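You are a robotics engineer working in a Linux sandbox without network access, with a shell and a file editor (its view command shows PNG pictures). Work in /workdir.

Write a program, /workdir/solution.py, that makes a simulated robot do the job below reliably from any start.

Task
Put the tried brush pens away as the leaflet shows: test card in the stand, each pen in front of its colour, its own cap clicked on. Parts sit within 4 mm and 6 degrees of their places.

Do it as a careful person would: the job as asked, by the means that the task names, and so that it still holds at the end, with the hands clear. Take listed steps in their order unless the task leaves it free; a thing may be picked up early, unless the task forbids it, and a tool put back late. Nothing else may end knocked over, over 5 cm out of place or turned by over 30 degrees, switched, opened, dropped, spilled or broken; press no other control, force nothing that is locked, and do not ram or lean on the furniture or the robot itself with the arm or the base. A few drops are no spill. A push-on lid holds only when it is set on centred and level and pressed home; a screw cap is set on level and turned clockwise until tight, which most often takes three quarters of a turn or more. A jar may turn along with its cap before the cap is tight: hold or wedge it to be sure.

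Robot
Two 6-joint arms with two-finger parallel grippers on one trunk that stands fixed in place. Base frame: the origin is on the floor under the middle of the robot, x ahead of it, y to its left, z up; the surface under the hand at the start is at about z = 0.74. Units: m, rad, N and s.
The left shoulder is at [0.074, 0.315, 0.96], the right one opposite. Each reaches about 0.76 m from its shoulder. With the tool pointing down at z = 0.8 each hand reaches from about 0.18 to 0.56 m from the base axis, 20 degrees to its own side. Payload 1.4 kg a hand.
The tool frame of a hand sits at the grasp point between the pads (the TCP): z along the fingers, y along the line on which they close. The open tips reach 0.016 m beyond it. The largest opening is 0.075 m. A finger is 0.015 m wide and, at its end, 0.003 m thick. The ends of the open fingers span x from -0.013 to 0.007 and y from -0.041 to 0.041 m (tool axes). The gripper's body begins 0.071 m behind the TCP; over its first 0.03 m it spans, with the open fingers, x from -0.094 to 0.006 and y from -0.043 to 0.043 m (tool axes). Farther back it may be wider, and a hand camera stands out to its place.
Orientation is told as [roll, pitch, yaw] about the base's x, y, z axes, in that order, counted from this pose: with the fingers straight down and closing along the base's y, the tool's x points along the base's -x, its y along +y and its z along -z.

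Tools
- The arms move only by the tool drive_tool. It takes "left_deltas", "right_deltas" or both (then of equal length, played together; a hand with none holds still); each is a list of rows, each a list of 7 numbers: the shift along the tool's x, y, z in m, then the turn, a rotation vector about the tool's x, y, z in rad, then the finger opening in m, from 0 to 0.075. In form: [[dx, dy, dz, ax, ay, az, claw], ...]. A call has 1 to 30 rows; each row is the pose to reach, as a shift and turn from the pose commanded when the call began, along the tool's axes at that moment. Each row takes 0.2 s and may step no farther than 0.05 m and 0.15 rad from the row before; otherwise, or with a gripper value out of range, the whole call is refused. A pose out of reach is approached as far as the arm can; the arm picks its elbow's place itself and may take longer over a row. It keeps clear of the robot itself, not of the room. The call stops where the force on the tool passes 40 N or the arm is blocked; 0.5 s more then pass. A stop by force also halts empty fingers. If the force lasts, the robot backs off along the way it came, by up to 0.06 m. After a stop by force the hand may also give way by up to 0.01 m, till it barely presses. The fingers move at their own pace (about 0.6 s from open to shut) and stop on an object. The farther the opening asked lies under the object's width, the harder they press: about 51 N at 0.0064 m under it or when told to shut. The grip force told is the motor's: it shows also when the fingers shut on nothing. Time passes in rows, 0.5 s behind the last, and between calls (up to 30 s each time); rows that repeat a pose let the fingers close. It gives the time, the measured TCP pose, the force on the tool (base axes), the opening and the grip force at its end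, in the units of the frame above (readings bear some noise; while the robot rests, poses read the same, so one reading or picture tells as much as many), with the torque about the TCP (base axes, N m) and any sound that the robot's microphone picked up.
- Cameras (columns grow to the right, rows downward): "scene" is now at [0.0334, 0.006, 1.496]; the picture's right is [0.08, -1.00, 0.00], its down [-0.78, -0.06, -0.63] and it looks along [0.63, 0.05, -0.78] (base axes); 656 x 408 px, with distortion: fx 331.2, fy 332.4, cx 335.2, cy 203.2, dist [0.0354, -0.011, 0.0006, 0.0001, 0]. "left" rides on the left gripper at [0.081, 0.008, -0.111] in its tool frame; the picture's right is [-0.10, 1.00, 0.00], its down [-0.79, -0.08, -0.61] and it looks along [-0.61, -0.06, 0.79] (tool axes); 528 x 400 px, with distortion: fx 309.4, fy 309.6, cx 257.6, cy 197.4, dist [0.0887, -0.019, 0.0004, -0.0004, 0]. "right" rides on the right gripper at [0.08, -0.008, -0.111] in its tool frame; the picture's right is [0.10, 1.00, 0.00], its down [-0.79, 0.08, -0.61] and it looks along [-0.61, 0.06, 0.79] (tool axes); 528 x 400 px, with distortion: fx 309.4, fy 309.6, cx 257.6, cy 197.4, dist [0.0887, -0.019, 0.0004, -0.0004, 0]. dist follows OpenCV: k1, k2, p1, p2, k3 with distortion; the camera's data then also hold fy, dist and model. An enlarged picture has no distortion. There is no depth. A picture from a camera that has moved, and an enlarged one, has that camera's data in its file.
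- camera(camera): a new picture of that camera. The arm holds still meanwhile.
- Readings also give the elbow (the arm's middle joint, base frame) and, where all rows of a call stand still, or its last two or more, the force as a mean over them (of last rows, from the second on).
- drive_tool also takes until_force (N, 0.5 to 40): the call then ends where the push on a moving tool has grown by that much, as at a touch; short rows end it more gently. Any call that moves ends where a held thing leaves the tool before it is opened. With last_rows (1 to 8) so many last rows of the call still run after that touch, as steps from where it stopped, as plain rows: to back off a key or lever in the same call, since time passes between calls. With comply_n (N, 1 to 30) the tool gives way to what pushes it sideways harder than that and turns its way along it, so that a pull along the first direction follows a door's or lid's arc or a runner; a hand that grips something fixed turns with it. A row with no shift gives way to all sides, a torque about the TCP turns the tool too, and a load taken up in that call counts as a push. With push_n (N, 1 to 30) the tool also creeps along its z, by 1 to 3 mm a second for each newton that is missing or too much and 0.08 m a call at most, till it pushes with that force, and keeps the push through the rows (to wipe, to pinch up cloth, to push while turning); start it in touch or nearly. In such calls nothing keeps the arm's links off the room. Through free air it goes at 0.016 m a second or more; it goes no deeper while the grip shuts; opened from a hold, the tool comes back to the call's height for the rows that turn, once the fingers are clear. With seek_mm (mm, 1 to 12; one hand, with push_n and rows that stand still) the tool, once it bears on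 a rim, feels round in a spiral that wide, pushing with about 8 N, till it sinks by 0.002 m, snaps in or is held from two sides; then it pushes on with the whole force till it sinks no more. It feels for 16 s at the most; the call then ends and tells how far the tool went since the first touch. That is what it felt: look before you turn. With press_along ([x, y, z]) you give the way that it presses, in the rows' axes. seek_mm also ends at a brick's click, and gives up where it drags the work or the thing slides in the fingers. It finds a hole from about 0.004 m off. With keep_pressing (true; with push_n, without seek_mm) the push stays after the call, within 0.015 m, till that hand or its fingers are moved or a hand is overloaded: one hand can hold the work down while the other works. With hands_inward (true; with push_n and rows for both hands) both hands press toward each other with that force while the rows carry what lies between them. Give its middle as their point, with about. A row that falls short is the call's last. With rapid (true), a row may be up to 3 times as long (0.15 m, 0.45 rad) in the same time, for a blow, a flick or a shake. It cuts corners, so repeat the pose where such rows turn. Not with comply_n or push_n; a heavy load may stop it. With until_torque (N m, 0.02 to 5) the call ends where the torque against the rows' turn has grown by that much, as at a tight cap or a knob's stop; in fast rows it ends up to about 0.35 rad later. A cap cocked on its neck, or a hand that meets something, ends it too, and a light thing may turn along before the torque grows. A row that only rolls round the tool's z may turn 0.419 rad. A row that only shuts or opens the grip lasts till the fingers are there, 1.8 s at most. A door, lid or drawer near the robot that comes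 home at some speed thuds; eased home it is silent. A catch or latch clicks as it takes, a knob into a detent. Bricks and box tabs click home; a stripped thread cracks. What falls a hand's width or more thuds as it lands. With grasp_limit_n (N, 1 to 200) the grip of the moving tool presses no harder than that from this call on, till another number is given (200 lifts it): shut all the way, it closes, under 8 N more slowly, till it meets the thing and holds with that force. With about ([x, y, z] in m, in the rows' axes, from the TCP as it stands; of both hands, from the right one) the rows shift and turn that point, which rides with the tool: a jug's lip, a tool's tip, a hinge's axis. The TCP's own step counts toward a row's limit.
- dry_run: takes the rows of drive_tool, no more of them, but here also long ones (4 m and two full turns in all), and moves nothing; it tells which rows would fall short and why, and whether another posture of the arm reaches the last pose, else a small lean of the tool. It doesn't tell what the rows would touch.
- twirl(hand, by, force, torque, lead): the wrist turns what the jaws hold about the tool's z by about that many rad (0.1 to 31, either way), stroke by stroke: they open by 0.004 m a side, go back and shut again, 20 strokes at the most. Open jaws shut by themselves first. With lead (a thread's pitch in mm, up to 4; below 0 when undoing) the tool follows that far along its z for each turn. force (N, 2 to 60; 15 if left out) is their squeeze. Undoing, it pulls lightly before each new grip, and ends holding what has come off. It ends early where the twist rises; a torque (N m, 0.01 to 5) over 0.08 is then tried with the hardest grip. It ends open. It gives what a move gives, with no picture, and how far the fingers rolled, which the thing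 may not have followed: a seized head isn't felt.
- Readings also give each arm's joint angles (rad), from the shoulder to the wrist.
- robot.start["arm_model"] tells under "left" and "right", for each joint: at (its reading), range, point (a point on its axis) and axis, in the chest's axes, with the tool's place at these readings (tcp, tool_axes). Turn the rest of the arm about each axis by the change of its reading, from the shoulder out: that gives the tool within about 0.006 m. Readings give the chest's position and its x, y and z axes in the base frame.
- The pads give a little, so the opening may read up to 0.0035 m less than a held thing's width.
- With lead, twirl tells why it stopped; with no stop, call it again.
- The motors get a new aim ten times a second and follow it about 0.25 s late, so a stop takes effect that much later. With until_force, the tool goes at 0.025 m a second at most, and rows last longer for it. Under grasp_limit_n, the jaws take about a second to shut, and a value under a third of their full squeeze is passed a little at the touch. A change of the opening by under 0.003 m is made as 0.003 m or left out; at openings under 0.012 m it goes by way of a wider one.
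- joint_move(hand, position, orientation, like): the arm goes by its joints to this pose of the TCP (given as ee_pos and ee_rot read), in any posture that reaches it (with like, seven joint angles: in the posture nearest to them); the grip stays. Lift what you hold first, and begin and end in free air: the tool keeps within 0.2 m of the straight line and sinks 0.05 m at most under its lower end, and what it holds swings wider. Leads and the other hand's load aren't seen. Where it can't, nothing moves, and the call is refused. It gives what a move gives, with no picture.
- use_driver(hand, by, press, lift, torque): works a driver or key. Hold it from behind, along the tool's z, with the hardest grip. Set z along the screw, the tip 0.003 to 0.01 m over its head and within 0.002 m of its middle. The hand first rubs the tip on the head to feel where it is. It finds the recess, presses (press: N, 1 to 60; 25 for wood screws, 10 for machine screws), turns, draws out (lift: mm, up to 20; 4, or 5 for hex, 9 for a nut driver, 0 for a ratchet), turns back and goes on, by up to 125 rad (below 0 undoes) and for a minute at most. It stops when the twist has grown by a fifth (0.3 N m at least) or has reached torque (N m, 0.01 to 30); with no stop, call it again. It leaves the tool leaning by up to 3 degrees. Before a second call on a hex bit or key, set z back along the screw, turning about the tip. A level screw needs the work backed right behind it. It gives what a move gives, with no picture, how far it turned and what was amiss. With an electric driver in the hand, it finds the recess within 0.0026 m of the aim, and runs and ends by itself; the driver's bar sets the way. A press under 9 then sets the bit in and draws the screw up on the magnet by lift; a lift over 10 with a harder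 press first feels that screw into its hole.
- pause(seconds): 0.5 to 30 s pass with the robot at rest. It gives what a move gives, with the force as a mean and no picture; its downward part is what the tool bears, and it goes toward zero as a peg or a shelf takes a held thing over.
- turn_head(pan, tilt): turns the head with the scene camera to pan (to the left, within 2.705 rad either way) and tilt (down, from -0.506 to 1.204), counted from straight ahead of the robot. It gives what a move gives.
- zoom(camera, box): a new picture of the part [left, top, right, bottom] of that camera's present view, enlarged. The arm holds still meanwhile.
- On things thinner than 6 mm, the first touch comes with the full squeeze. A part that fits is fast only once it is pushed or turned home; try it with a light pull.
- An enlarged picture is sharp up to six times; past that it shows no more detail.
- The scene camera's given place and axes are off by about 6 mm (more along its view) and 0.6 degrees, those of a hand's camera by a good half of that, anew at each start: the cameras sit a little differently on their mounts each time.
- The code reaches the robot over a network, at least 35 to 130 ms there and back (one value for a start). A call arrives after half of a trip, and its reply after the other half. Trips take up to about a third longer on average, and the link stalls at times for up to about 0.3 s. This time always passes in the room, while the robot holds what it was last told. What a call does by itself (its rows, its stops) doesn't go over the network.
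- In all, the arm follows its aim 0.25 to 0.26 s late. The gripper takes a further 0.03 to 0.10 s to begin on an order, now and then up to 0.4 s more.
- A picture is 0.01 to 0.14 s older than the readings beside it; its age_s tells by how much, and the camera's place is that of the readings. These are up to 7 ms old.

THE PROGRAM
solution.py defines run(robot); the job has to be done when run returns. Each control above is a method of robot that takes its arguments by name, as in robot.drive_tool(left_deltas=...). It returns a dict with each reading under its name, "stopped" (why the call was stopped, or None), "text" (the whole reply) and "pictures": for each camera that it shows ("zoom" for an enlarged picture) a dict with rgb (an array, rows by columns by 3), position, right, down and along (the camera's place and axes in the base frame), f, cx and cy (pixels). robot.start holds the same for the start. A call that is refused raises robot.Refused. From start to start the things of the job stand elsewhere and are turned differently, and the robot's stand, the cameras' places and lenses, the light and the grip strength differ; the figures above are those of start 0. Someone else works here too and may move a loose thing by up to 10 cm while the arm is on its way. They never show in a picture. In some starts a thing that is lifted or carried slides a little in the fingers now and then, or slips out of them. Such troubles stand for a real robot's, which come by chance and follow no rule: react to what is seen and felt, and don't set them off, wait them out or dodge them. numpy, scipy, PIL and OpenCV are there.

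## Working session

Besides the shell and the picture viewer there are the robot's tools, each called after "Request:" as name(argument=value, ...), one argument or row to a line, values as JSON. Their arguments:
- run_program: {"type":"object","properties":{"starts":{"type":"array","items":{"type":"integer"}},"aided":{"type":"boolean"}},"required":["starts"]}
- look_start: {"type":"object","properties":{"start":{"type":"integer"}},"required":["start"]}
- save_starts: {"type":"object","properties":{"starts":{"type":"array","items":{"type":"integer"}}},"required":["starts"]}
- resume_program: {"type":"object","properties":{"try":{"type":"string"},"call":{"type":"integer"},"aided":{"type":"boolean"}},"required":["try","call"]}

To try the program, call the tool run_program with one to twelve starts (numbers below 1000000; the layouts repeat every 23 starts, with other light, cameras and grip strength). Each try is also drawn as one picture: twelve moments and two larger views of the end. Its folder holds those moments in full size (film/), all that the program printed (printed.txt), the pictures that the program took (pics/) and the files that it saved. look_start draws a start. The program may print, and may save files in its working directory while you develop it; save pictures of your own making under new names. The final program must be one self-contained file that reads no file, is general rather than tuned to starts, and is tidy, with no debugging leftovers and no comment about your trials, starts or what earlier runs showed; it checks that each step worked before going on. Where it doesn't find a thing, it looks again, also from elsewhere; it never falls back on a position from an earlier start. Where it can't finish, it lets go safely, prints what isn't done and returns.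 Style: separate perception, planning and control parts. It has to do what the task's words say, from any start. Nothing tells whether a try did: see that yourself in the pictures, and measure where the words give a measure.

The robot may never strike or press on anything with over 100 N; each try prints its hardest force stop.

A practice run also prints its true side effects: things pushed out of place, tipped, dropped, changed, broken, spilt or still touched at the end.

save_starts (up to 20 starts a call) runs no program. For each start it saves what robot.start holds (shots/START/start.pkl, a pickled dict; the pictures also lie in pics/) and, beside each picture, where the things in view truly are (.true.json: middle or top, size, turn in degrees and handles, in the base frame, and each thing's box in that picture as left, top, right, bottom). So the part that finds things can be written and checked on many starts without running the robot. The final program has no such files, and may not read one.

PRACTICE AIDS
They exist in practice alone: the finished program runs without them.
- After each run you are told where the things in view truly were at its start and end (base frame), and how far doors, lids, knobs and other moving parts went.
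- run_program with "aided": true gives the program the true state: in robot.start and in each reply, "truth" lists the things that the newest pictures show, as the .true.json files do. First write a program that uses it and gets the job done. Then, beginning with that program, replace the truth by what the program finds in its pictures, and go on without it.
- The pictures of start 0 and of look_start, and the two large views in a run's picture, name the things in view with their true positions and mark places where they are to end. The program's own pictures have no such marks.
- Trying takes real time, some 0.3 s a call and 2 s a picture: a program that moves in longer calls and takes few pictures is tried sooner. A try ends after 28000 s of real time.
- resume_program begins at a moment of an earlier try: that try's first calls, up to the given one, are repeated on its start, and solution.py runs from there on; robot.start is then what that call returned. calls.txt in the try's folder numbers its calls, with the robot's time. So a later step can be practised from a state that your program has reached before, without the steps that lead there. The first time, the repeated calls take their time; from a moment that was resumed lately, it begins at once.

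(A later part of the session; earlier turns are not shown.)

```bash
cd /workdir; cat parts/25_things.py parts/30_paths.py
```

```text
# ---- pens, caps and the card
#
# A pen's frame lies at its butt and a cap's at its mouth, with z up as they end in the stand.
# The card's lies in the middle of its lower edge, with z up and x out of its back.

class Cylinder:
    """A pen or a cap: a coloured body, maybe with a thinner point on it."""

    def __init__(self, name, radius, body, length):
        self.name, self.radius, self.body, self.length = name, radius, body, length
        self.width, self.samples = 2 * radius, int(body / 0.002)
        self.middle = np.array([0.0, 0.0, body / 2])
        self.corners = box_corners([-radius, -radius, 0], [radius, radius, length])
        self.shape = rod([0, 0, 0], [0, 0, body], radius)
        if length > body:
            self.shape += rod([0, 0, body], [0, 0, length], 0.004)

    def bearings(self, frames, view):
        """The axis, the way across it and the way toward the eye that is square to it."""
        axis = frames[..., :3, 2]
        toward = unit(across(view.eye - frames[..., :3, 3], axis))
        return axis, np.cross(axis, toward), toward

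    def probes(self, frames, view):
        """Points that should show the colour, and points just outside that should not."""
        axis, side, _ = (v[:, None] for v in self.bearings(frames, view))
        base, r = frames[:, None, :3, 3], self.radius
        along = np.linspace(0.004, self.body - 0.004, 8)[:, None]
        inner = [base + along * axis + share * r * side for share in (-0.65, 0.0, 0.65)]
        outer = [base + along * axis + share * r * side for share in (-1.4, 1.4)]
        for end, sign in ((base, -1), (base + self.body * axis, 1)):
            sight = unit(view.eye - end)
            onward, bulge = sign * unit(across(axis, sight)), r * abs(dot(axis, sight))[..., None]
            shares = np.array([-0.35, -0.12, 0.12, 0.35])[:, None]
            inner.append(end + (bulge - 0.002) * onward + shares * r * side)
            outer.append(end + (bulge + 0.0025) * onward + shares * r * side)
        return np.concatenate(inner, 1), np.concatenate(outer, 1)

    def outline(self, frame, view):
        """The body's outline as the view shows it, in the form that fit_outline takes."""
        axis, side, toward = self.bearings(frame, view)
        line = frame[:3, 3] + np.linspace(0.003, self.body - 0.003, self.samples)[:, None] * axis
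        lean = self.radius / norm(across(view.eye - line[0], axis))
        points = [line + self.radius * (sign * math.sqrt(max(0, 1 - lean ** 2)) * side + lean * toward)
                  for sign in (-1, 1)]
        onward, inside = [p + 1e-4 * axis for p in points], [line, line]
        angles = np.linspace(-1.1, 1.1, 11)[:, None]
        for end, sign in ((frame[:3, 3], -1), (frame[:3, 3] + self.body * axis, 1)):
            bulge = -np.sign(dot(view.eye - end, sign * axis)) * toward
            for target, turned in ((points, angles), (onward, angles + 0.01)):
                target.append(end + (self.radius - 0.0003) * (np.cos(turned) * bulge + np.sin(turned) * side))
            inside.append(np.tile(end - sign * 0.01 * axis, (len(angles), 1)))
        points = np.vstack(points)
        return points, np.vstack(onward), np.vstack(inside), np.ones(len(points), bool)

    def marking(self, frame, view, colour):
        """How well the white marks and the point show where this way round has them."""
        _, side, toward = self.bearings(frame, view)

        def seen(low, high, depth):
            heights = np.linspace(low, high, 16)[:, None, None] * frame[:3, 2]
            angles = np.linspace(-0.6, 0.6, 5)[:, None]
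            points = frame[:3, 3] + heights + depth * (np.cos(angles) * toward + np.sin(angles) * side)
            rgb = view.sample(view.project(points))
            shown = view.shows(points.reshape(-1, 3)).reshape(points.shape[:2])
            paleness = rgb.min(-1) / np.maximum(rgb.max(-1), 0.01)
            return paleness * shown, view.sample(view.project(points), view.tint(colour)) * shown

        if self.length == self.body:
            ring = np.median(seen(0.001, 0.012, self.radius)[0], axis=1)
            return ring[3:12].max() - max(ring[:5].min(), ring[9:].min())
        return (seen(0.06, 0.09, self.radius)[0].mean()
                + seen(self.length - 0.013, self.length - 0.004, 0.001)[1].mean())

    def shows_seated(self, frame, view, colour):
        """Whether its colour shows where it stands clear of the stand and of the card's squares."""
        _, side, toward = self.bearings(frame, view)
        low, high, least = (0.035, 0.09, 0.2) if self.length > self.body else (0.011, 0.019, 0.5)
        heights = np.linspace(low, high, 16)
        angles = np.linspace(-0.7, 0.7, 5)[:, None]
        points = place(frame, np.outer(heights, UP))[:, None] + self.radius * (
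            np.cos(angles) * toward + np.sin(angles) * side)
        return view.sample(view.project(points), view.filled(colour, frame[:3, 3])).mean() > least

    def reversed(self, frame):
        return frame @ pose(about(0, math.pi), [0, 0, self.body])


class Card:
    """The test card, known by its six squares of colour."""

    name = "card"
    width = CARD_THICKNESS
    SQUARE = np.array([[0, 0.016, 0.0154], [0, -0.016, 0.0174], [0, -0.0154, -0.0154], [0, 0.0154, -0.0174]])
    middle = np.array([0.0, 0.0, CARD_HEIGHT / 2])
    corners = box_corners([-width / 2, -CARD_LENGTH / 2, 0], [width / 2, CARD_LENGTH / 2, CARD_HEIGHT])
    shape = block(corners[0], corners[-1], 0.01)
    squares = HOLES + [-width / 2, 0, 0.0826]

    def __init__(self):
        starts, ends = self.SQUARE, np.roll(self.SQUARE, 1, 0)
        line = (starts + np.linspace(0.13, 0.87, 5)[:, None, None] * (ends - starts)).reshape(-1, 3)
        onward = line + 0.01 * np.tile(ends - starts, (5, 1))
        self.edges, (self.inner, self.outer) = (
            [(self.squares[:, None] + points).reshape(-1, 3) for points in group]
            for group in ((line, onward, 0.9 * line), (0.65 * starts, 0.65 * (starts + ends))))

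    def probes(self, frames, view):
        return place(frames, self.inner), place(frames, self.outer)

    def outline(self, frame, view):
        facing = dot(unit(view.eye - place(frame, self.middle)), -frame[:3, 0]) > 0.15
        return [place(frame, points) for points in self.edges] + [np.full(len(self.edges[0]), facing)]

    def colours(self, frame, view):
        """The squares' colours from left to right, by the order of their hues; None unless each shows once."""
        rgb = view.sample(view.project(place(frame, self.inner)).reshape(6, 4, 2)).mean(1)
        hues, saturations, _ = cv2.cvtColor(rgb[None], cv2.COLOR_RGB2HSV)[0].T
        hues = (hues + 40) % 360 - 40
        names = [list(COLOURS)[rank] for rank in hues.argsort().argsort()]
        misses = hues - [COLOURS[name][0] for name in names]
        plain = abs(misses).max() < 30 and np.diff(np.sort(hues)).min() > 7 and saturations.min() > 0.3
        return names if plain else None


PEN = Cylinder("pen", 0.007, 0.0955, 0.132)
CAP = Cylinder("cap", 0.0075, 0.045, 0.045)
CARD = Card()


def likeness(views, kind, colour, frames):
    """How well a part at each frame fills its colour in the views; 1 at best."""
    total = 0.0
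    for view in views:
        image = view.tint(colour) if kind is CARD else view.filled(colour, place(frames[0], kind.middle))
        inner, outer = (view.sample(view.project(points), image).mean(1) for points in kind.probes(frames, view))
        total = total + inner - outer
    return total / len(views)


class Guess:
    """A part's pose, with its spread in shift and turn about the axes of a pivot frame."""

    def __init__(self, frame, pivot, shift, turn):
        self.frame, self.pivot = frame, pivot
        self.spread = np.r_[np.broadcast_to(shift, 3), np.broadcast_to(turn, 3)]

    def moved(self, x):
        return self.pivot @ nudge(x) @ inverse(self.pivot) @ self.frame


def search(views, kind, colour, guess, random):
    """The move from a guess that makes a part fill its colour best."""
    mean, covariance = np.zeros(6), np.eye(6) * 1.5
    for _ in range(7):
        x = np.vstack([mean, random.multivariate_normal(mean, covariance, 700)])
        score = likeness(views, kind, colour, guess.moved(x * guess.spread)) - 0.008 * dot(x, x)
        best = x[np.argsort(-score)[:40]]
        mean, covariance = best[:10].mean(0), 1.3 * np.cov(best.T) + 1e-4 * np.eye(6)
    return mean * guess.spread


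def measure(views, kind, colour, guess, random=None):
    """A part's pose from its edges in some views, and the Fit.

    Each view may be off sideways by its slack, and may show the part a little thicker or
    thinner than it is. With `random`, a wide search comes first.
    """
    spread = np.r_[guess.spread, np.ravel([[view.slack, view.slack, 0.00015] for view in views])]
    start = np.zeros(len(spread))
    if random is not None:
        start[:6] = search(views, kind, colour, guess, random)

    def outline(x, view):
        *aside, swell = x[6:].reshape(-1, 3)[views.index(view)]
        points, onward, inside, wanted = kind.outline(shifted(guess.moved(x[:6]), view.frame[:3, :2] @ aside), view)
        outward = swell * unit(points - inside)
        return points + outward, onward + outward, inside, wanted

    fit = fit_outline(views, outline, edges_of(colour), spread, (0.004, 0.003, 0.002, 0.001), 0.0001, start)
    return guess.moved(fit.x[:6]), fit


def right_way_round(views, kind, colour, frame):
    """A cylinder's frame or its reverse, as its marks tell, and how plainly they tell."""
    lead = sum(kind.marking(frame, view, colour) - kind.marking(kind.reversed(frame), view, colour)
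               for view in views)
    return (frame if lead > 0 else kind.reversed(frame)), abs(lead)


def find_cylinders(view, kind, colour, screen):
    """Blobs that may be such a part on the table, best first: for each its likeness and
    its rough frames, lying and (for a cap) standing."""
    centre = view.at_height(view.size / 2, TABLE_Z)
    scale = view.pixels_per_metre(centre)
    mask = cv2.morphologyEx((view.filled(colour, centre) > 0.5).astype(np.uint8), cv2.MORPH_OPEN,
                            np.ones((int(0.003 * scale) + 1,) * 2))
    _, _, stats, centres = cv2.connectedComponentsWithStats(mask)
    lying = [(about(2, yaw)[:, 0], TABLE_Z + 0.014) for yaw in np.arange(24) * math.pi / 24]
    postures = [lying] if kind is PEN else [lying, [(UP, BOARD_Z + kind.body / 2)]]
    found = []
    for area, centre in zip(stats[1:, 4] / scale ** 2, centres[1:]):
        spot = view.at_height(centre, TABLE_Z + 0.015)
        if 0.15 < area / (kind.width * kind.body) < 1.9 and not screen.hides(view.eye, spot[None])[0]:
            best = []
            for ways in postures:
                frames = np.array([upright_on(axis, view.at_height(centre, z) - share * kind.body * axis)
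                                   for axis, z in ways for share in np.linspace(0.2, 0.8, 13)])
                scores = likeness([view], kind, colour, frames)
                best.append((scores.max(), frames[scores.argmax()]))
            best.sort(key=lambda item: -item[0])
            found.append((best[0][0], [frame for _, frame in best]))
    return sorted(found, key=lambda item: -item[0])


def resting_guess(kind, frame, shift):
    """A guess for a part that rests on something: loose sideways, firm in height and tilt."""
    tilt = 0.02 if abs(frame[2, 2]) > 0.9 else 0.12 if kind is CAP else 0.04
    return Guess(frame, pose(position=place(frame, kind.middle)), [shift, shift, 0.004], [tilt, tilt, 0.15])


def card_guess(frame):
    """A guess for the card as it stands in its rest."""
    return Guess(frame, frame, [0.005, 0.005, 0.0005], [0.003, 0.02, 0.05])


def pin_down(views, kind, colour, frames, random):
    """The pose of a resting cylinder from its rough frames, and how well it fits (2 at best)."""
    results = []
    for frame in frames:
        if kind is CAP and frame[2, 2] > 0.9:
            frame = upright_on(UP, frame[:3, 3])
        frame, fit = measure(views, kind, colour, resting_guess(kind, frame, 0.005), random)
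        seeing = [view for view in views if view.shows(place(frame, [kind.middle]))[0]]
        if seeing:
            if abs(frame[2, 2]) < 0.9:
                frame = right_way_round(seeing, kind, colour, frame)[0]
            results.append((frame, fit.support + likeness(seeing, kind, colour, frame[None])[0]))
    return max(results, key=lambda result: result[1], default=(None, 0.0))


# ---- the things that stand about; their frames lie on the floor under their middles

BOARD_Z, CARD_REST_Z = 0.748, 0.746


def match_upright(view, image, points, weights, low, high, step):
    """The frame (x, y and yaw between low and high) at which weighted points of a thing
    gather most from an image, and how much."""
    low, high = np.array(low, float), np.array(high, float)
    steps = np.array([step, step, step / norm(points[:, :2]).max()])
    scale = view.pixels_per_metre(np.r_[(low + high)[:2] / 2, TABLE_Z])

    def ranked(places, share):
        blurred = cv2.GaussianBlur(image, (0, 0), max(0.4 * share * step * scale, 0.8))
        frames = pose(about(2, places[:, 2]), places * [1, 1, 0])
        scores = np.concatenate([view.sample(view.project(place(some, points)), blurred) @ weights
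                                 for some in np.array_split(frames, 1 + len(frames) // 2000)])
        return places[np.argsort(-scores)], scores.max()

    def grid(low, high, share):
        return np.array(list(itertools.product(*map(np.arange, low, high + 1e-9, share * steps))))

    places, results = ranked(grid(low, high, 1), 1)[0], []
    for _ in range(5):
        best, places = places[0], places[abs((places - places[0]) / steps).max(1) > 1.5]
        for share in (1 / 3, 1 / 9):
            finer, score = ranked(grid(best - 4 * share * steps, best + 4 * share * steps, share), share)
            best = finer[0]
        results.append((pose(about(2, best[2]), best * [1, 1, 0]), score))
    return max(results, key=lambda result: result[1])


def weighted(inner, outer):
    return np.vstack([inner, outer]), np.r_[np.full(len(inner), 1 / len(inner)), np.full(len(outer), -1 / len(outer))]


def rectangle(half_x, half_y, z):
    corners = np.array([[-half_x, -half_y, z], [half_x, -half_y, z], [half_x, half_y, z], [-half_x, half_y, z]])
    return np.vstack([np.linspace(a, b, 8, endpoint=False) for a, b in zip(corners, np.roll(corners, 1, 0))])


class Board:
    """A wooden board of a known size, with fittings on it."""

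    def __init__(self, half_x, half_y, z, fittings):
        self.corners = box_corners([-half_x, -half_y, TABLE_Z], [half_x, half_y, z])
        self.shape = sum(fittings, block(self.corners[0], self.corners[-1], 0.01))
        inner = np.vstack([rectangle(half_x - 0.004, half_y - 0.004, z), rectangle(half_x / 2, half_y / 2, z)[::2]])
        self.pattern = weighted(inner, rectangle(half_x + 0.005, half_y + 0.005, z - 0.003))

    def find(self, view, near, reach):
        """Its frame within reach of a point, and its likeness."""
        image = np.maximum(view.tint("wood"), 0.5 * view.tint("any"))
        return match_upright(view, image, *self.pattern, [*near[:2] - reach, -1.6], [*near[:2] + reach, 1.6], 0.012)


PEN_REST = Board(0.045, 0.125, 0.745, [block([x - 0.006, -0.125, TABLE_Z], [x + 0.006, 0.125, 0.759], 0.008)
                                       for x in (-0.033, 0.033)])
PEG_BOARD = Board(0.045, 0.07, BOARD_Z, [rod([x, y, TABLE_Z], [x, y, 0.76], 0.0045)
                                         for x in (-0.025, 0.025) for y in (-0.05, 0.0, 0.05)])
CARD_REST = block([-0.027, -0.06, -0.006], [0.023, 0.06, 0.016])


def in_rest(card_frame):
    return card_frame[2, 3] < CARD_REST_Z + 0.003


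def find_card(view, low, high, height=CARD_REST_Z):
    """The rough frame of the card standing at a height, and its likeness."""
    raised = pose(position=height * UP)
    points, weights = weighted(place(raised, CARD.inner), place(raised, CARD.outer))
    frame, score = match_upright(view, view.tint("any"), points, weights, [*low, -1.1], [*high, 1.1], 0.008)
    return frame @ raised, score


def on_leaflet(y, z):
    """Points on the leaflet's leaning face."""
    y, z = np.broadcast_arrays(y, z)
    return np.stack([0.72 * (z - 0.873), y, z], -1).reshape(-1, 3)


LEAFLET_CORNERS = on_leaflet([[-0.215], [0.215]], [TABLE_Z, 1.01])
LEAFLET = Shape(hull(np.vstack([LEAFLET_CORNERS - [0.008, 0, 0], LEAFLET_CORNERS * [0, 1, 1] + [0.11, 0, 0]])),
                np.vstack([chain_of_balls(LEAFLET_CORNERS[a], LEAFLET_CORNERS[b], 0.005, 0.03)
                           for a, b in ((0, 1), (1, 3), (3, 2))]))


def find_leaflet(view, stand):
    """The frame of the leaflet behind the stand, from the lines between its pictures."""
    grey = view.rgb.mean(-1)
    size = 2 * int(0.003 * view.pixels_per_metre(stand[:3, 3])) + 1
    lines = np.minimum(1 - grey / cv2.morphologyEx(grey, cv2.MORPH_CLOSE, np.ones((size, size))), 0.1)
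    columns, rows = np.array([[-0.206], [-0.069], [0.069], [0.206]]), np.array([[0.74], [0.75], [0.854]])
    inner, *outer = (np.vstack([on_leaflet(columns + aside, np.linspace(0.765, 0.945, 20)),
                                on_leaflet(np.linspace(-0.2, 0.2, 16), rows + aside)])
                     for aside in (0.0, -0.005, 0.005))
    x, y = stand[:2, 3]
    return match_upright(view, lines, *weighted(inner, np.vstack(outer)),
                         [x + 0.13, y - 0.12, -0.3], [x + 0.33, y + 0.24, 0.3], 0.006)


# =============================================================================
# Planning
# =============================================================================

FREE_GAPS = (0.022, 0.016, 0.012, 0.008, 0.008)
# The table, the robot's trunk, mast and head, and the bounds on either side.
ROOM = Shape([hull(box_corners(low, high)) for low, high in (
    ([-0.5, -1.5, 0.5], [1.5, 1.5, TABLE_Z]), ([-0.3, -0.49, 0.5], [0.16, 0.49, 0.83]),
    ([-0.3, -0.07, 0.5], [0.0, 0.07, 1.8]), ([-0.3, -0.12, 1.38], [0.12, 0.12, 1.8]),
    ([-0.5, 0.76, 0.5], [1.5, 1.5, 2.0]), ([-0.5, -1.5, 0.5], [1.5, -0.76, 2.0]))])


def clearance(arm, q, shape, obstacles, reach=0.03):
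    """The gap from an arm, with a shape on its tool, to the obstacles."""
    return np.minimum(shape.clearance(arm.tool(q), obstacles, reach), link_clearance(arm, q, obstacles))


def travel_between(a, b):
    """About how far the gripper's parts move between two tool poses."""
    step = gap(a, b)
    return norm(step[..., :3]) + 0.12 * norm(step[..., 3:])


def joint_distance(a, b):
    return norm((a - b) * [0.45, 0.45, 0.4, 0.24, 0.17, 0.1])


def shortest_route(nodes, passes):
    """The shortest way from the first node to the second over legs that pass; or None."""
    lengths, proven = joint_distance(nodes[:, None], nodes) + 0.05, set()
    for _ in range(500):
        before = dijkstra(lengths, indices=0, return_predecessors=True)[1]
        if before[1] < 0:
            break
        route = [1]
        for _ in nodes:
            if route[0] != 0:
                route.insert(0, before[route[0]])
        legs = list(zip(route, route[1:]))
        for a, b in [legs[0], *legs[:0:-1]]:
            if (a, b) not in proven and not passes(nodes[a], nodes[b]):
                lengths[a, b] = lengths[b, a] = np.inf
                break
            proven.add((a, b))
        else:
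            return list(nodes[route])
    return None


def find_path(arm, start, goal, shape, obstacles, random):
    """Joint waypoints from start to goal that keep clear, less so near a tight end.

    Where no way keeps the usual gap, narrower ones are tried.
    """
    ends = arm.tool(np.array([start, goal]))
    end_gaps = clearance(arm, np.array([start, goal]), shape, obstacles)

    def is_clear(q):
        away = travel_between(ends[:, None], arm.tool(q))
        wanted = np.minimum((end_gaps[:, None] + 11 * free_gap * away).min(0), free_gap)
        return clearance(arm, q, shape, obstacles) > wanted - 0.002

    def passes(a, b):
        way = np.linspace(a, b, 3 + int(joint_distance(a, b) / 0.008))
        return is_clear(way[1::4]).all() and is_clear(way).all()

    vias, room = arm.solve(np.array([shifted(backed(end, back), up * UP) for end in ends
                                     for up in (0.0, 0.03, 0.07, 0.14) for back in (0.0, 0.04, 0.1) if up + back]))
    for free_gap in FREE_GAPS:
        if passes(start, goal):
            return [start, goal]
        near = np.array([start, goal] * 20) + random.normal(0, 0.15, (40, 6))
        far = start + random.random((120, 1)) * (goal - start) + random.normal(0, 0.35, (120, 6))
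        drawn = np.clip(np.vstack([near, far]) - [0, 0.15, 0, 0, 0, 0], Arm.LOW + 0.05, Arm.HIGH - 0.05)
        nodes = np.vstack([vias[room > 0.0], drawn])
        route = shortest_route(np.vstack([start, goal, nodes[is_clear(nodes)][:90]]), passes)
        if route:
            return route
    raise Setback("no clear way for the %s hand" % arm.hand)


def looking_at(arm, target, eyes, rolls, rise):
    """Tool poses that put the hand's camera at the eyes, with the target `rise` rad above
    the picture's middle, where the fingers don't hide it."""
    sight = target - eyes
    yaw, dip = np.arctan2(sight[:, 1], sight[:, 0]), np.arctan2(-sight[:, 2], norm(sight[:, :2]))
    level = about(2, yaw) @ about(1, dip) @ about(0, rolls) @ axes([0, 1, 0], [0, 0, 1], [1, 0, 0])
    return pose(level @ about(0, -rise), eyes) @ inverse(arm.mount)


def viewpoints(arm, lens, points, shape, obstacles, random, distances, least_gap, count=1500):
    """Joints at which the hand's camera sees all the points, clear of the obstacles."""
    target = points.mean(0)
    bearing = math.atan2(*(arm.origin - target)[1::-1]) + random.uniform(-1.4, 1.4, count)
    height = random.uniform(0.35, 1.5, count)
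    toward = np.c_[np.cos(bearing) * np.cos(height), np.sin(bearing) * np.cos(height), np.sin(height)]
    eyes = target + toward * random.uniform(*distances, (count, 1))
    tools = looking_at(arm, target, eyes, random.uniform(-2.2, 2.2, count), random.uniform(0.0, 0.45, count))
    q, room = arm.solve(tools)
    q, tools = q[room > 0.12], tools[room > 0.12]
    pixels = project_with_lens(lens, place(inverse(tools @ arm.mount), points))
    size = np.array(lens["rgb"].shape[1::-1])
    inside = ((pixels > 25) & (pixels < size - 25)).all((1, 2))
    q, local = q[inside], place(inverse(tools[inside]), points)
    hidden = shape.hides(arm.mount[:3, 3], local.reshape(-1, 3), 0.004).reshape(local.shape[:2])
    q = q[~hidden.any(1)]
    return q[clearance(arm, q, shape, obstacles, least_gap + 0.005) > least_gap]


def most_telling(arm, taken, options, stand):
    """The option whose sighting of the stand adds most to those taken about the arm's errors."""
    q, kept = np.vstack([np.reshape(taken, (-1, 6)), options]), arm.errors
    stands = inverse(arm.camera(q)) @ stand
    slopes = []
    for step in np.diag(Arm.ERROR_SPREAD) * 0.01:
        arm.errors = kept + step
        slopes.append(gap(stand, arm.camera(q) @ stands) / 0.01)
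    arm.errors = kept
    slopes = np.stack(slopes, -1) / np.array([0.0006] * 3 + [0.003] * 3)[:, None]
    known, new = slopes[:len(taken)].reshape(-1, len(kept)), slopes[len(taken):]
    unknown = np.linalg.inv(np.eye(len(kept)) + known.T @ known)
    return int(np.argmax(np.linalg.slogdet(np.eye(6) + new @ unknown @ np.swapaxes(new, 1, 2))[1]))
```

```bash
cd /workdir; cat parts/35_plans.py
```

```text
# ---- grips, and the cheapest way from where a part is to where it belongs
#
# A grip is the pose of a part in the tool frame. Each kind of part has a handling, which
# knows its grips and how to take it, pass it on and mount it.

PAD = np.array([-0.002, 0.0, FINGER_REACH - 0.011])
WRIST = np.array([Arm.FLANGE[2], 0.0, -Arm.FLANGE[0]])
WIDE_OPEN = 0.075
STANDOFF, LIFT = 0.055, 0.045
HAND_OVER_COST, PUT_DOWN_COST = 1.0, 1.5

Pick = collections.namedtuple("Pick", "cost hand grip entry tool exit opening")


def pinched_at(grips):
    """The point of a part that lies between the pads."""
    return place(inverse(grips), PAD)


def shortfall(margin, least, enough):
    """0 for a margin that is enough, rising to 1 at the least, and infinite under that."""
    return np.where(margin < least, np.inf, np.clip((enough - margin) / (enough - least), 0, 1) ** 2)


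def work_cost(arm, tools, openings, obstacles, rise, back=0.6 * STANDOFF, squeeze=0.0):
    """How ill each tool pose suits for working, with a way up and a way back from it.

    The openings are those of the open and the shut fingers, which may overlap the obstacles
    by the squeeze.
    """
    flat = tools.reshape(-1, 4, 4)
    q, room = arm.solve(flat)
    cost = shortfall(room, 0.03, 0.2)
    body = gripper_body(openings[0])

    def room_at(poses):
        return 0.5 * shortfall(arm.solve(poses)[1], 0.0, 0.1)

    def finger_cost(i):
        way = [(openings[0], backed(flat[i], away)) for away in (0.0, 0.012, 0.028)]
        way += [(np.mean(openings), flat[i]), (openings[1], flat[i]), (openings[1], shifted(flat[i], 0.015 * UP))]
        gaps = np.min([fingers(opening).clearance(poses, obstacles, 0.004) for opening, poses in way], axis=0)
        return shortfall(gaps, -squeeze, 0.004) + 1000 * np.maximum(-gaps, 0)

    for test in (lambda i: room_at(backed(flat[i], back)) + room_at(shifted(flat[i], rise * UP)),
                 lambda i: shortfall(body.clearance(flat[i], obstacles, 0.014), 0.003, 0.014),
                 lambda i: shortfall(link_clearance(arm, q[i], obstacles), 0.005, 0.02),
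                 finger_cost,
                 lambda i: shortfall(body.clearance(backed(flat[i], STANDOFF), obstacles, 0.01), 0.002, 0.01)):
        live = np.flatnonzero(np.isfinite(cost))
        if len(live):
            cost[live] += test(live)
    return cost.reshape(tools.shape[:-2])


def meeting_room(arm, tools, back=STANDOFF):
    """The room that an arm's joints have at tool poses and a way back from them."""
    return np.minimum(arm.solve(tools)[1], arm.solve(backed(tools, back))[1])


class Handling:
    """The grips that a kind of part allows; the spins are the turns that leave it the same."""

    def __init__(self, kind, grips, spins):
        self.kind, self.spins = kind, spins
        self.grips = grips[kind.shape.clearance(grips, gripper_body(0.03)) > 0.006]
        self.loose, self.wide = kind.width + 0.010, kind.width + 0.020

    def tools(self, frame, grips):
        """The tool pose for each grip and spin, with the part at a frame."""
        return frame @ self.spins @ inverse(grips)[..., None, :, :]

    def partner_costs(self, grip, others):
        """For each of the other grips and each spin, how ill it goes with a grip."""
        takers = self.tools(grip, others)
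        cost = shortfall(-takers[..., 2, 2], -0.6, -0.2)
        for shape, least, enough in ((fingers(self.wide), 0.002, 0.008), (gripper(self.wide), 0.002, 0.012)):
            live = np.isfinite(cost)
            if live.any():
                cost[live] += 0.5 * shortfall(shape.clearance(takers[live], shape, enough), least, enough)
        return cost

    def passes(self):
        """The cost of a hand-over from each grip to each other."""
        costs = np.full((len(self.grips),) * 2, np.inf)
        pads = pinched_at(self.grips)
        for i, grip in enumerate(self.grips):
            later = np.flatnonzero((np.arange(len(pads)) > i) & (norm(pads - pads[i]) > 0.018))
            costs[i, later] = HAND_OVER_COST + self.partner_costs(grip, self.grips[later]).min(1, initial=np.inf)
        return np.minimum(costs, costs.T)


class CylinderHandling(Handling):
    """Pens and caps are held across their axis; `entry` is how far they go down into place."""

    def __init__(self, kind, stations, entry):
        angles = np.radians(np.arange(-165, 181, 15))
        grips = pose(about(1, angles), PAD)[:, None] @ pose(position=-np.outer(stations, UP))
        super().__init__(kind, grips.reshape(-1, 4, 4), pose(about(2, angles)))
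        self.entry = entry

    def squared(self, grip):
        """A grip as it is once the pads have squared the part."""
        pinched = pinched_at(grip) * UP
        turn = turn_between(grip[:3, 2], unit(grip[:3, 2] * [1, 0, 1]))
        return pose(turn @ grip[:3, :3], place(grip, pinched) * [1, 0, 1]) @ pose(position=-pinched)

    def nearest_tool(self, frame, grip, tool):
        """Of the tool poses that hold the part at a frame with a grip, the one most like a pose."""
        options = frame @ pose(about(2, np.linspace(-math.pi, math.pi, 1440))) @ inverse(grip)
        return options[np.argmax((options[:, :3, :3] * tool[:3, :3]).sum((1, 2)))]

    def meeting_tools(self, giver, grip, middle, random, count=6000):
        """Poses for the giver's tool in a hand-over."""
        tools = pointing(np.zeros(3), giver.side * random.uniform(-2.2, 0.4, count),
                         random.uniform(-0.4, 1.7, count), random.uniform(-2.0, 2.0, count))
        return shifted(tools, middle + random.uniform(-1, 1, (count, 3)) * [0.05, 0.08, 0.05])

    def meeting_costs(self, giver, taker, grips, middle):
        """How hard it is for the arms to meet, for some grips of one and all grips of the other."""
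        return np.zeros((len(grips), len(self.grips)))

    def mounts(self, arm, goal, grips, obstacles):
        """For each grip, tool poses with the part in its place and their costs."""
        tools = self.tools(goal, grips)
        cost = work_cost(arm, tools, (self.loose, self.kind.width), obstacles, self.entry + 0.012)
        q = arm.solve(tools)[0]
        cost += 1.5 * shortfall(q[..., 2] - Arm.STRAIGHT_ELBOW, 0.2, 0.55)
        if self.kind is CAP:
            lever = norm(place(arm.base, arm.chain(q)[1][..., 3, :])[..., :2] - goal[:2, 3])
            cost += 0.4 * shortfall(pinched_at(grips)[..., 2:], 0.0, 0.03) + 1.5 * shortfall(-lever, -0.19, -0.11)
        return tools, cost

    def stays(self, arm, frame, grips, obstacles, opening=None, back=0.0, squeeze=0.0):
        """For each grip, tool poses on the part as it rests at a frame and their costs."""
        tools = backed(self.tools(frame, grips), back)
        cost = shortfall(-abs(tools[..., 2, 1]), -0.45, 0.0)
        level = np.isfinite(cost)
        cost[level] += work_cost(arm, tools[level], (opening or self.wide, self.kind.width), obstacles, LIFT,
                                 squeeze=squeeze)
        return tools, cost

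    def ways_to_take(self, frame):
        """Ways of taking the part from a frame, plainest first: each an extra cost and a function
        of arm, grips and obstacles that gives costs, the opening, and the tool's poses as it comes
        in, as it shuts and before it lifts."""
        def way(spare, back, arm, grips, obstacles):
            tools, cost = self.stays(arm, levelled(frame), grips, obstacles, self.kind.width + spare, back, 0.003)
            return cost, self.kind.width + spare, tools, tools, tools

        return [(extra, functools.partial(way, spare, back))
                for spare, back, extra in ((0.018, 0.0, 0.0), (0.018, 0.003, 0.2), (0.011, 0.0, 0.3),
                                           (0.018, 0.005, 0.4), (0.011, 0.005, 0.7), (0.007, 0.005, 1.2))]


def card_in_slot(side, lean, depth, tilt=0.0, inset=0.0):
    """The card's pose in the stand's frame, told by its lower corner on one side.

    It leans toward the robot, and is tilted so that its other corner is the higher.
    """
    corner = np.array([0.0, side * CARD_LENGTH / 2, 0.0])
    return (pose(about(1, -lean), [SLOT_X, 0, 0])
            @ pose(about(0, -side * tilt), corner - [0, side * inset, depth]) @ pose(position=-corner))


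def depth_at(lean):
    """How deep the card can go into the slot when it leans."""
    return min(SLOT_DEPTH - 0.002, 0.0012 / max(abs(lean), 1e-3))


class CardHandling(Handling):
    """The card is held by its faces, near an edge."""

    LEANS = np.radians([0, 3, 6, 9, 12, 15, 18, 21, 24])
    TILT, INSET = math.radians(1.5), 0.002
    # The turning points of the lower corner's search across the slot, from just over it.
    SWEEPS = np.array([[4, 0, -3.5], [-10, 0, -5], [9, 0, -6], [-11, 0, -7.5], [0, 0, -8]]) / 1000

    def __init__(self):
        spots = [(0.0, 0.112, range(-30, 31, 15)), (0.0, 0.012, range(150, 211, 30))]
        for side in (-1, 1):
            spots += [(side * y, z, -side * np.array(angles)) for y, z, angles in (
                (0.115, 0.115, [*range(-15, 61, 15), *range(65, 96, 5)]), (0.113, 0.085, range(45, 121, 15)),
                (0.113, 0.05, range(60, 121, 30)), (0.113, 0.012, range(105, 166, 30)),
                (0.092, 0.115, range(70, 91, 5)), (0.07, 0.112, range(-30, 46, 15)))]
        tools = []
        for y, z, angles in spots:
            for angle, flip in itertools.product(np.radians(list(angles)), (-1, 1)):
                along, closing = np.array([0, math.sin(angle), -math.cos(angle)]), np.array([flip, 0, 0])
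                tools.append(pose(axes(np.cross(closing, along), closing, along), [0, y, z]) @ pose(position=-PAD))
        super().__init__(CARD, inverse(np.array(tools)), np.eye(4)[None])

    def squared(self, grip):
        pinched = pinched_at(grip) * [0, 1, 1]
        turn = turn_between(grip[:3, 0], np.array([0, np.sign(grip[1, 0]), 0]))
        return pose(turn @ grip[:3, :3], place(grip, pinched) * [1, 0, 1]) @ pose(position=-pinched)

    def nearest_tool(self, frame, grip, tool):
        return frame @ inverse(grip)

    @staticmethod
    def meeting_frames(count=10000):
        """Poses of the card between the arms in which the head sees its face."""
        random = np.random.default_rng(0)
        facing = pose(about(1, 0.7) @ rotation(random.uniform(-1, 1, (count, 3)) * [0, 0.9, 0.9])
                      @ about(0, random.uniform(-math.pi, math.pi, count)),
                      random.uniform([0.42, -0.12, 0.98], [0.58, 0.12, 1.12], (count, 3)))
        return facing @ pose(position=-CARD.middle)

    def meeting_tools(self, giver, grip, middle, random):
        return self.meeting_frames() @ inverse(grip)

    def meeting_costs(self, giver, taker, grips, middle):
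        frames = self.meeting_frames()

        def inward(arm, grip):
            """How far the wrist is toward the other arm's side; 1 where it is out of reach."""
            tools = frames @ inverse(grip)
            q, spare = arm.inverse_kinematics(inverse(arm.base) @ tools)
            wrists = place(tools, WRIST)
            easy = ((spare > 0.025) & (np.minimum(q - Arm.LOW, Arm.HIGH - q).min(1) > 0.2)
                    & (wrists[:, [0, 2]] > [0.29, 0.88]).all(1))
            return np.where(easy, -arm.side * wrists[:, 1], 1.0)

        takers = np.array([inward(taker, grip) for grip in self.grips])
        return shortfall(np.array([(inward(giver, grip) + takers < -0.12).sum(1) for grip in grips]), 5, 40)

    def mounts(self, arm, goal, grips, obstacles):
        stand = goal @ inverse(card_in_slot(1, 0.0, SLOT_DEPTH))
        frames = np.array([card_in_slot(1, lean, depth_at(lean)) for lean in self.LEANS])
        tools = stand @ frames @ inverse(grips)[..., None, :, :]
        cost = work_cost(arm, tools, (self.loose, CARD.width), obstacles, 0.03, 0.0) + (self.LEANS / 0.18) ** 2
        spot = pinched_at(grips)[..., None, :]
        for side in (-1, 1):
            frames = np.array([card_in_slot(side, lean, -0.012, self.TILT, self.INSET) for lean in self.LEANS])
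            room = arm.solve(stand @ frames @ inverse(grips)[..., None, :, :])[1]
            cost += np.where(side * spot[..., 1] >= 0, shortfall(room, 0.03, 0.2), 0.0)
        return tools, cost + 0.6 * shortfall(abs(spot[..., 1]), 0.0, 0.11)

    def follow_through(self, arm, upright, grip, lean):
        """The tool pose at which the nearer of the open fingers has raised a leaning card upright."""
        aligned = upright @ inverse(grip)
        near = -np.sign(dot(aligned[:3, 1], upright[:3, 0]))
        touch = place(aligned, [PAD[0], near * CARD.width / 2, FINGER_REACH])
        yaws, leans = (v.ravel() for v in np.meshgrid(np.radians(np.arange(-30, 31, 2)), np.linspace(0, lean, 3)))
        turns = upright[:3, :3] @ about(2, yaws) @ about(1, -leans) @ upright[:3, :3].T
        tools = pose(turns @ aligned[:3, :3], touch) @ pose(position=[-PAD[0], -near * self.wide / 2, -FINGER_REACH])
        room = arm.solve(tools)[1]
        return tools[np.argmin(abs(yaws) + 0.5 * leans + 5 * np.maximum(0.12 - room, 0))]

    def ways_to_take(self, frame):
        """Where the card is too far, the shutting fingers swing its near end round, rest and all.

        After a wide swing they haul the rest a little nearer, which lets them turn it part way back.
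        """
        def way(swing, arm, grips, obstacles):
            excess = np.clip(abs(swing) - 0.4, 0.0, 0.12)
            hauled = shifted(frame, -0.28 * excess * frame[:3, 0]) @ pose(about(2, swing - np.sign(swing) * excess))
            tools, exits = self.tools(frame @ pose(about(2, swing)), grips), self.tools(hauled, grips)
            opening = WIDE_OPEN if swing else 0.035
            cost = np.maximum(work_cost(arm, tools, (opening, CARD.width), obstacles, 0.0, 0.0),
                              work_cost(arm, exits, (CARD.width, CARD.width), obstacles, 0.03, 0.0))
            spots = place(frame, pinched_at(grips))[:, None]
            aside = np.clip(dot(spots - tools[..., :3, 3], tools[..., :3, 1]), -0.022, 0.022)
            yaws = np.sign(swing) * np.linspace(0.0, 0.4, 6 if swing else 1)
            entries = (pose(about(2, yaws) @ tools[..., :3, :3], spots)
                       @ pose(position=-PAD - aside[..., None] * [0, 1, 0] - 0.004 * min(abs(swing) / 0.4, 1) * UP))
            cost = cost + abs(yaws) + 0.5 * work_cost(arm, entries, (opening, opening), obstacles, 0.0)
            cost += np.where(swing and abs(pinched_at(grips)[:, 1:2]) < 0.1, np.inf, 0.0)
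            return cost, opening, *np.broadcast_arrays(entries, tools, exits)

        swings = np.outer([6, 11, 15, 19, 22, 25, 27, 29, 31, 33], [-1, 1]).ravel() if in_rest(frame) else []
        return [((swing / 0.27) ** 2 + 0.2 * (swing != 0), functools.partial(way, swing))
                for swing in np.radians([0, *swings])]


HANDLINGS = {PEN: CylinderHandling(PEN, (0.012, 0.03, 0.045, 0.064, 0.082), HOLE_DEPTH),
             CAP: CylinderHandling(CAP, (0.004, 0.01, 0.016, 0.0225, 0.029, 0.035, 0.041), PEN.length - PEN.body),
             CARD: CardHandling()}


def levelled(frame):
    """A lying cylinder's frame, spun so that its y axis is level."""
    z = frame[:3, 2]
    if abs(z[2]) > 0.9:
        return frame
    x = unit(across(UP, z))
    return pose(axes(x, np.cross(z, x), z), frame[:3, 3])


def free_place(kind, stand, things):
    """A point on the table between the arms with room for a part."""
    places = np.array([[max(stand[0, 3] - ahead, 0.3), y, TABLE_Z] for ahead in (0.26, 0.2, 0.14)
                       for y in np.arange(-0.18, 0.19, 0.045)])
    room = things.distance(places + 0.003 * UP) - np.ptp(kind.corners, axis=0).max() / 2
    return places[np.argmin(20 * np.maximum(0.06 - room, 0) + 3 * norm(places[:, :2] - [0.33, 0.0]))]


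def free_spots(kind, point):
    """Poses in which a pen or cap may be put down at a point, to be taken anew."""
    if kind is CARD:
        return []
    spots = [levelled(upright_on(axis, point + kind.radius * UP - axis * kind.length / 2))
             for axis in about(2, np.arange(8) * math.pi / 4)[:, 0]]
    return spots + [pose(position=point)] * (kind is CAP)


def way_down(arm, kind, grip, point, obstacles, random, count=3000):
    """A tool pose that holds a part on the table at a point, as flat as the grip allows."""
    tools = pointing(np.zeros(3), *random.uniform([-2.5, 0.0, -2.0], [2.5, 1.8, 2.0], (count, 3)).T)
    corners = place(tools @ grip, kind.corners)
    middles, lowest = corners.mean(1), corners[..., 2].min(1)
    tools = shifted(tools, point - np.c_[middles[:, :2], lowest])
    cost = 100 * (middles[:, 2] - lowest) + work_cost(arm, tools, (HANDLINGS[kind].wide, kind.width), obstacles, LIFT)
    if not np.isfinite(cost.min()):
        raise Setback("nowhere to put it down")
    return tools[cost.argmin()]


class Plan:
    """What it costs to bring a part to its goal from each grip of each hand.

    The hands meet about the middle; the spots are poses in which the part may be put down,
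    to be taken anew.
    """

    def __init__(self, arms, kind, goal, obstacles, middle, spots):
        self.arms, self.goal, self.obstacles, self.middle, self.spots = arms, goal, obstacles, middle, spots
        self.handling = handling = HANDLINGS[kind]
        grips = handling.grips
        self.values = {name: handling.mounts(arms[name], goal, grips, obstacles)[1].min(1) for name in HANDS}
        stays = {name: np.reshape([handling.stays(arms[name], spot, grips, obstacles)[1].min(1) for spot in spots],
                                  (len(spots), len(grips))) for name in HANDS}
        passes = handling.passes + handling.meeting_costs(arms["left"], arms["right"], grips, middle)
        passes = {"left": passes, "right": passes.T}
        for _ in range(4):
            self.spot_values = PUT_DOWN_COST + np.min(
                [(stays[name] + self.values[name]).min(1) for name in HANDS], axis=0)
            self.values = {name: np.min([self.values[name], (passes[name] + self.values[other]).min(1),
                                         (stays[name].T + self.spot_values).min(1, initial=np.inf)], axis=0)
                           for name, other in (HANDS, HANDS[::-1])}

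    def best_pick(self, frame, joints, failed):
        """How to take the part from a frame, unlike the tool poses that have failed; or None."""
        best = Pick(np.inf, *[None] * 6)
        for (extra, way), name in itertools.product(self.handling.ways_to_take(frame), HANDS):
            useful = np.flatnonzero(self.values[name] + extra < best.cost)
            if len(useful):
                arm, grips = self.arms[name], self.handling.grips[useful]
                cost, opening, entries, tools, exits = way(arm, grips, self.obstacles)
                cost += (extra + self.values[name][useful, None]
                         + 0.5 * joint_distance(arm.solve(tools)[0], joints[name]))
                for tool in failed:
                    cost += 3 * shortfall(travel_between(tool, tools), 0.0, 0.05)
                i = np.unravel_index(cost.argmin(), cost.shape)
                if cost[i] < best.cost:
                    best = Pick(cost[i], name, grips[i[0]], entries[i], tools[i], exits[i], opening)
        return best if best.hand else None

    def next_steps(self, name, grip):
        """What a hand with a grip may do next, cheapest first: cost, step and its pose.

        The pose is the tool's for "mount" and "put down", and the other hand's grip
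        for "hand over".
        """
        handling, arm, other = self.handling, self.arms[name], HANDS[name == "left"]
        tools, cost = handling.mounts(arm, self.goal, grip, self.obstacles)
        steps = [(cost.min(), "mount", tools[cost.argmin()])]
        for spot, value in zip(self.spots, self.spot_values):
            tools, cost = handling.stays(arm, spot, grip, self.obstacles)
            steps.append((cost.min() + value, "put down", tools[cost.argmin()]))
        costs = (HAND_OVER_COST + self.values[other]
                 + handling.meeting_costs(arm, self.arms[other], grip[None], self.middle)[0])
        useful = np.flatnonzero(costs < steps[0][0])
        costs = costs[useful] + handling.partner_costs(grip, handling.grips[useful]).min(1, initial=np.inf)
        steps += [(cost, "hand over", handling.grips[i]) for i, cost in zip(useful, costs)]
        return sorted((step for step in steps if np.isfinite(step[0])), key=lambda step: step[0])


def find_meeting(giver, taker, handling, grip, new_grip, middle, obstacles, random):
    """Joints for both arms at which a part may pass from a grip to a new one; or None."""
    fits = handling.partner_costs(grip, new_grip[None])[0]
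    spins = np.flatnonzero(fits < fits.min() + 0.3)
    if not len(spins):
        return None
    first = handling.meeting_tools(giver, grip, middle, random)
    spins = random.choice(spins, len(first))
    second = first @ handling.tools(grip, new_grip)[spins]
    cost = (fits[spins] + norm((first + second)[:, :3, 3] / 2 - middle)
            + shortfall(meeting_room(giver, first), 0.1, 0.45) + shortfall(meeting_room(taker, second), 0.1, 0.45))
    shape, best = gripper(handling.wide), (np.inf, None)
    for i in np.argsort(cost)[:min(60, np.isfinite(cost).sum())]:
        joints = giver.solve(first[i])[0], taker.solve(second[i])[0]
        total = cost[i] + shortfall(handling.kind.shape.clearance(first[i] @ grip, obstacles), 0.015, 0.03)
        for arm, q, partner, partner_q in ((giver, joints[0], taker, joints[1]), (taker, joints[1], giver, joints[0])):
            way = arm.solve(backed(arm.tool(q), np.array([[0.0], [0.015], [0.03], [STANDOFF]])))[0]
            opposite = arm_shape(partner, partner_q, handling.wide)
            total += (shortfall(clearance(arm, way, shape, obstacles).min(), 0.015, 0.03)
                      + shortfall(link_clearance(arm, way, opposite).min(), 0.02, 0.06)
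                      + shortfall(shape.clearance(arm.tool(way[1:]), opposite).min(), 0.002, 0.008))
        if total < best[0]:
            best = (total, joints)
    return best[1]
```

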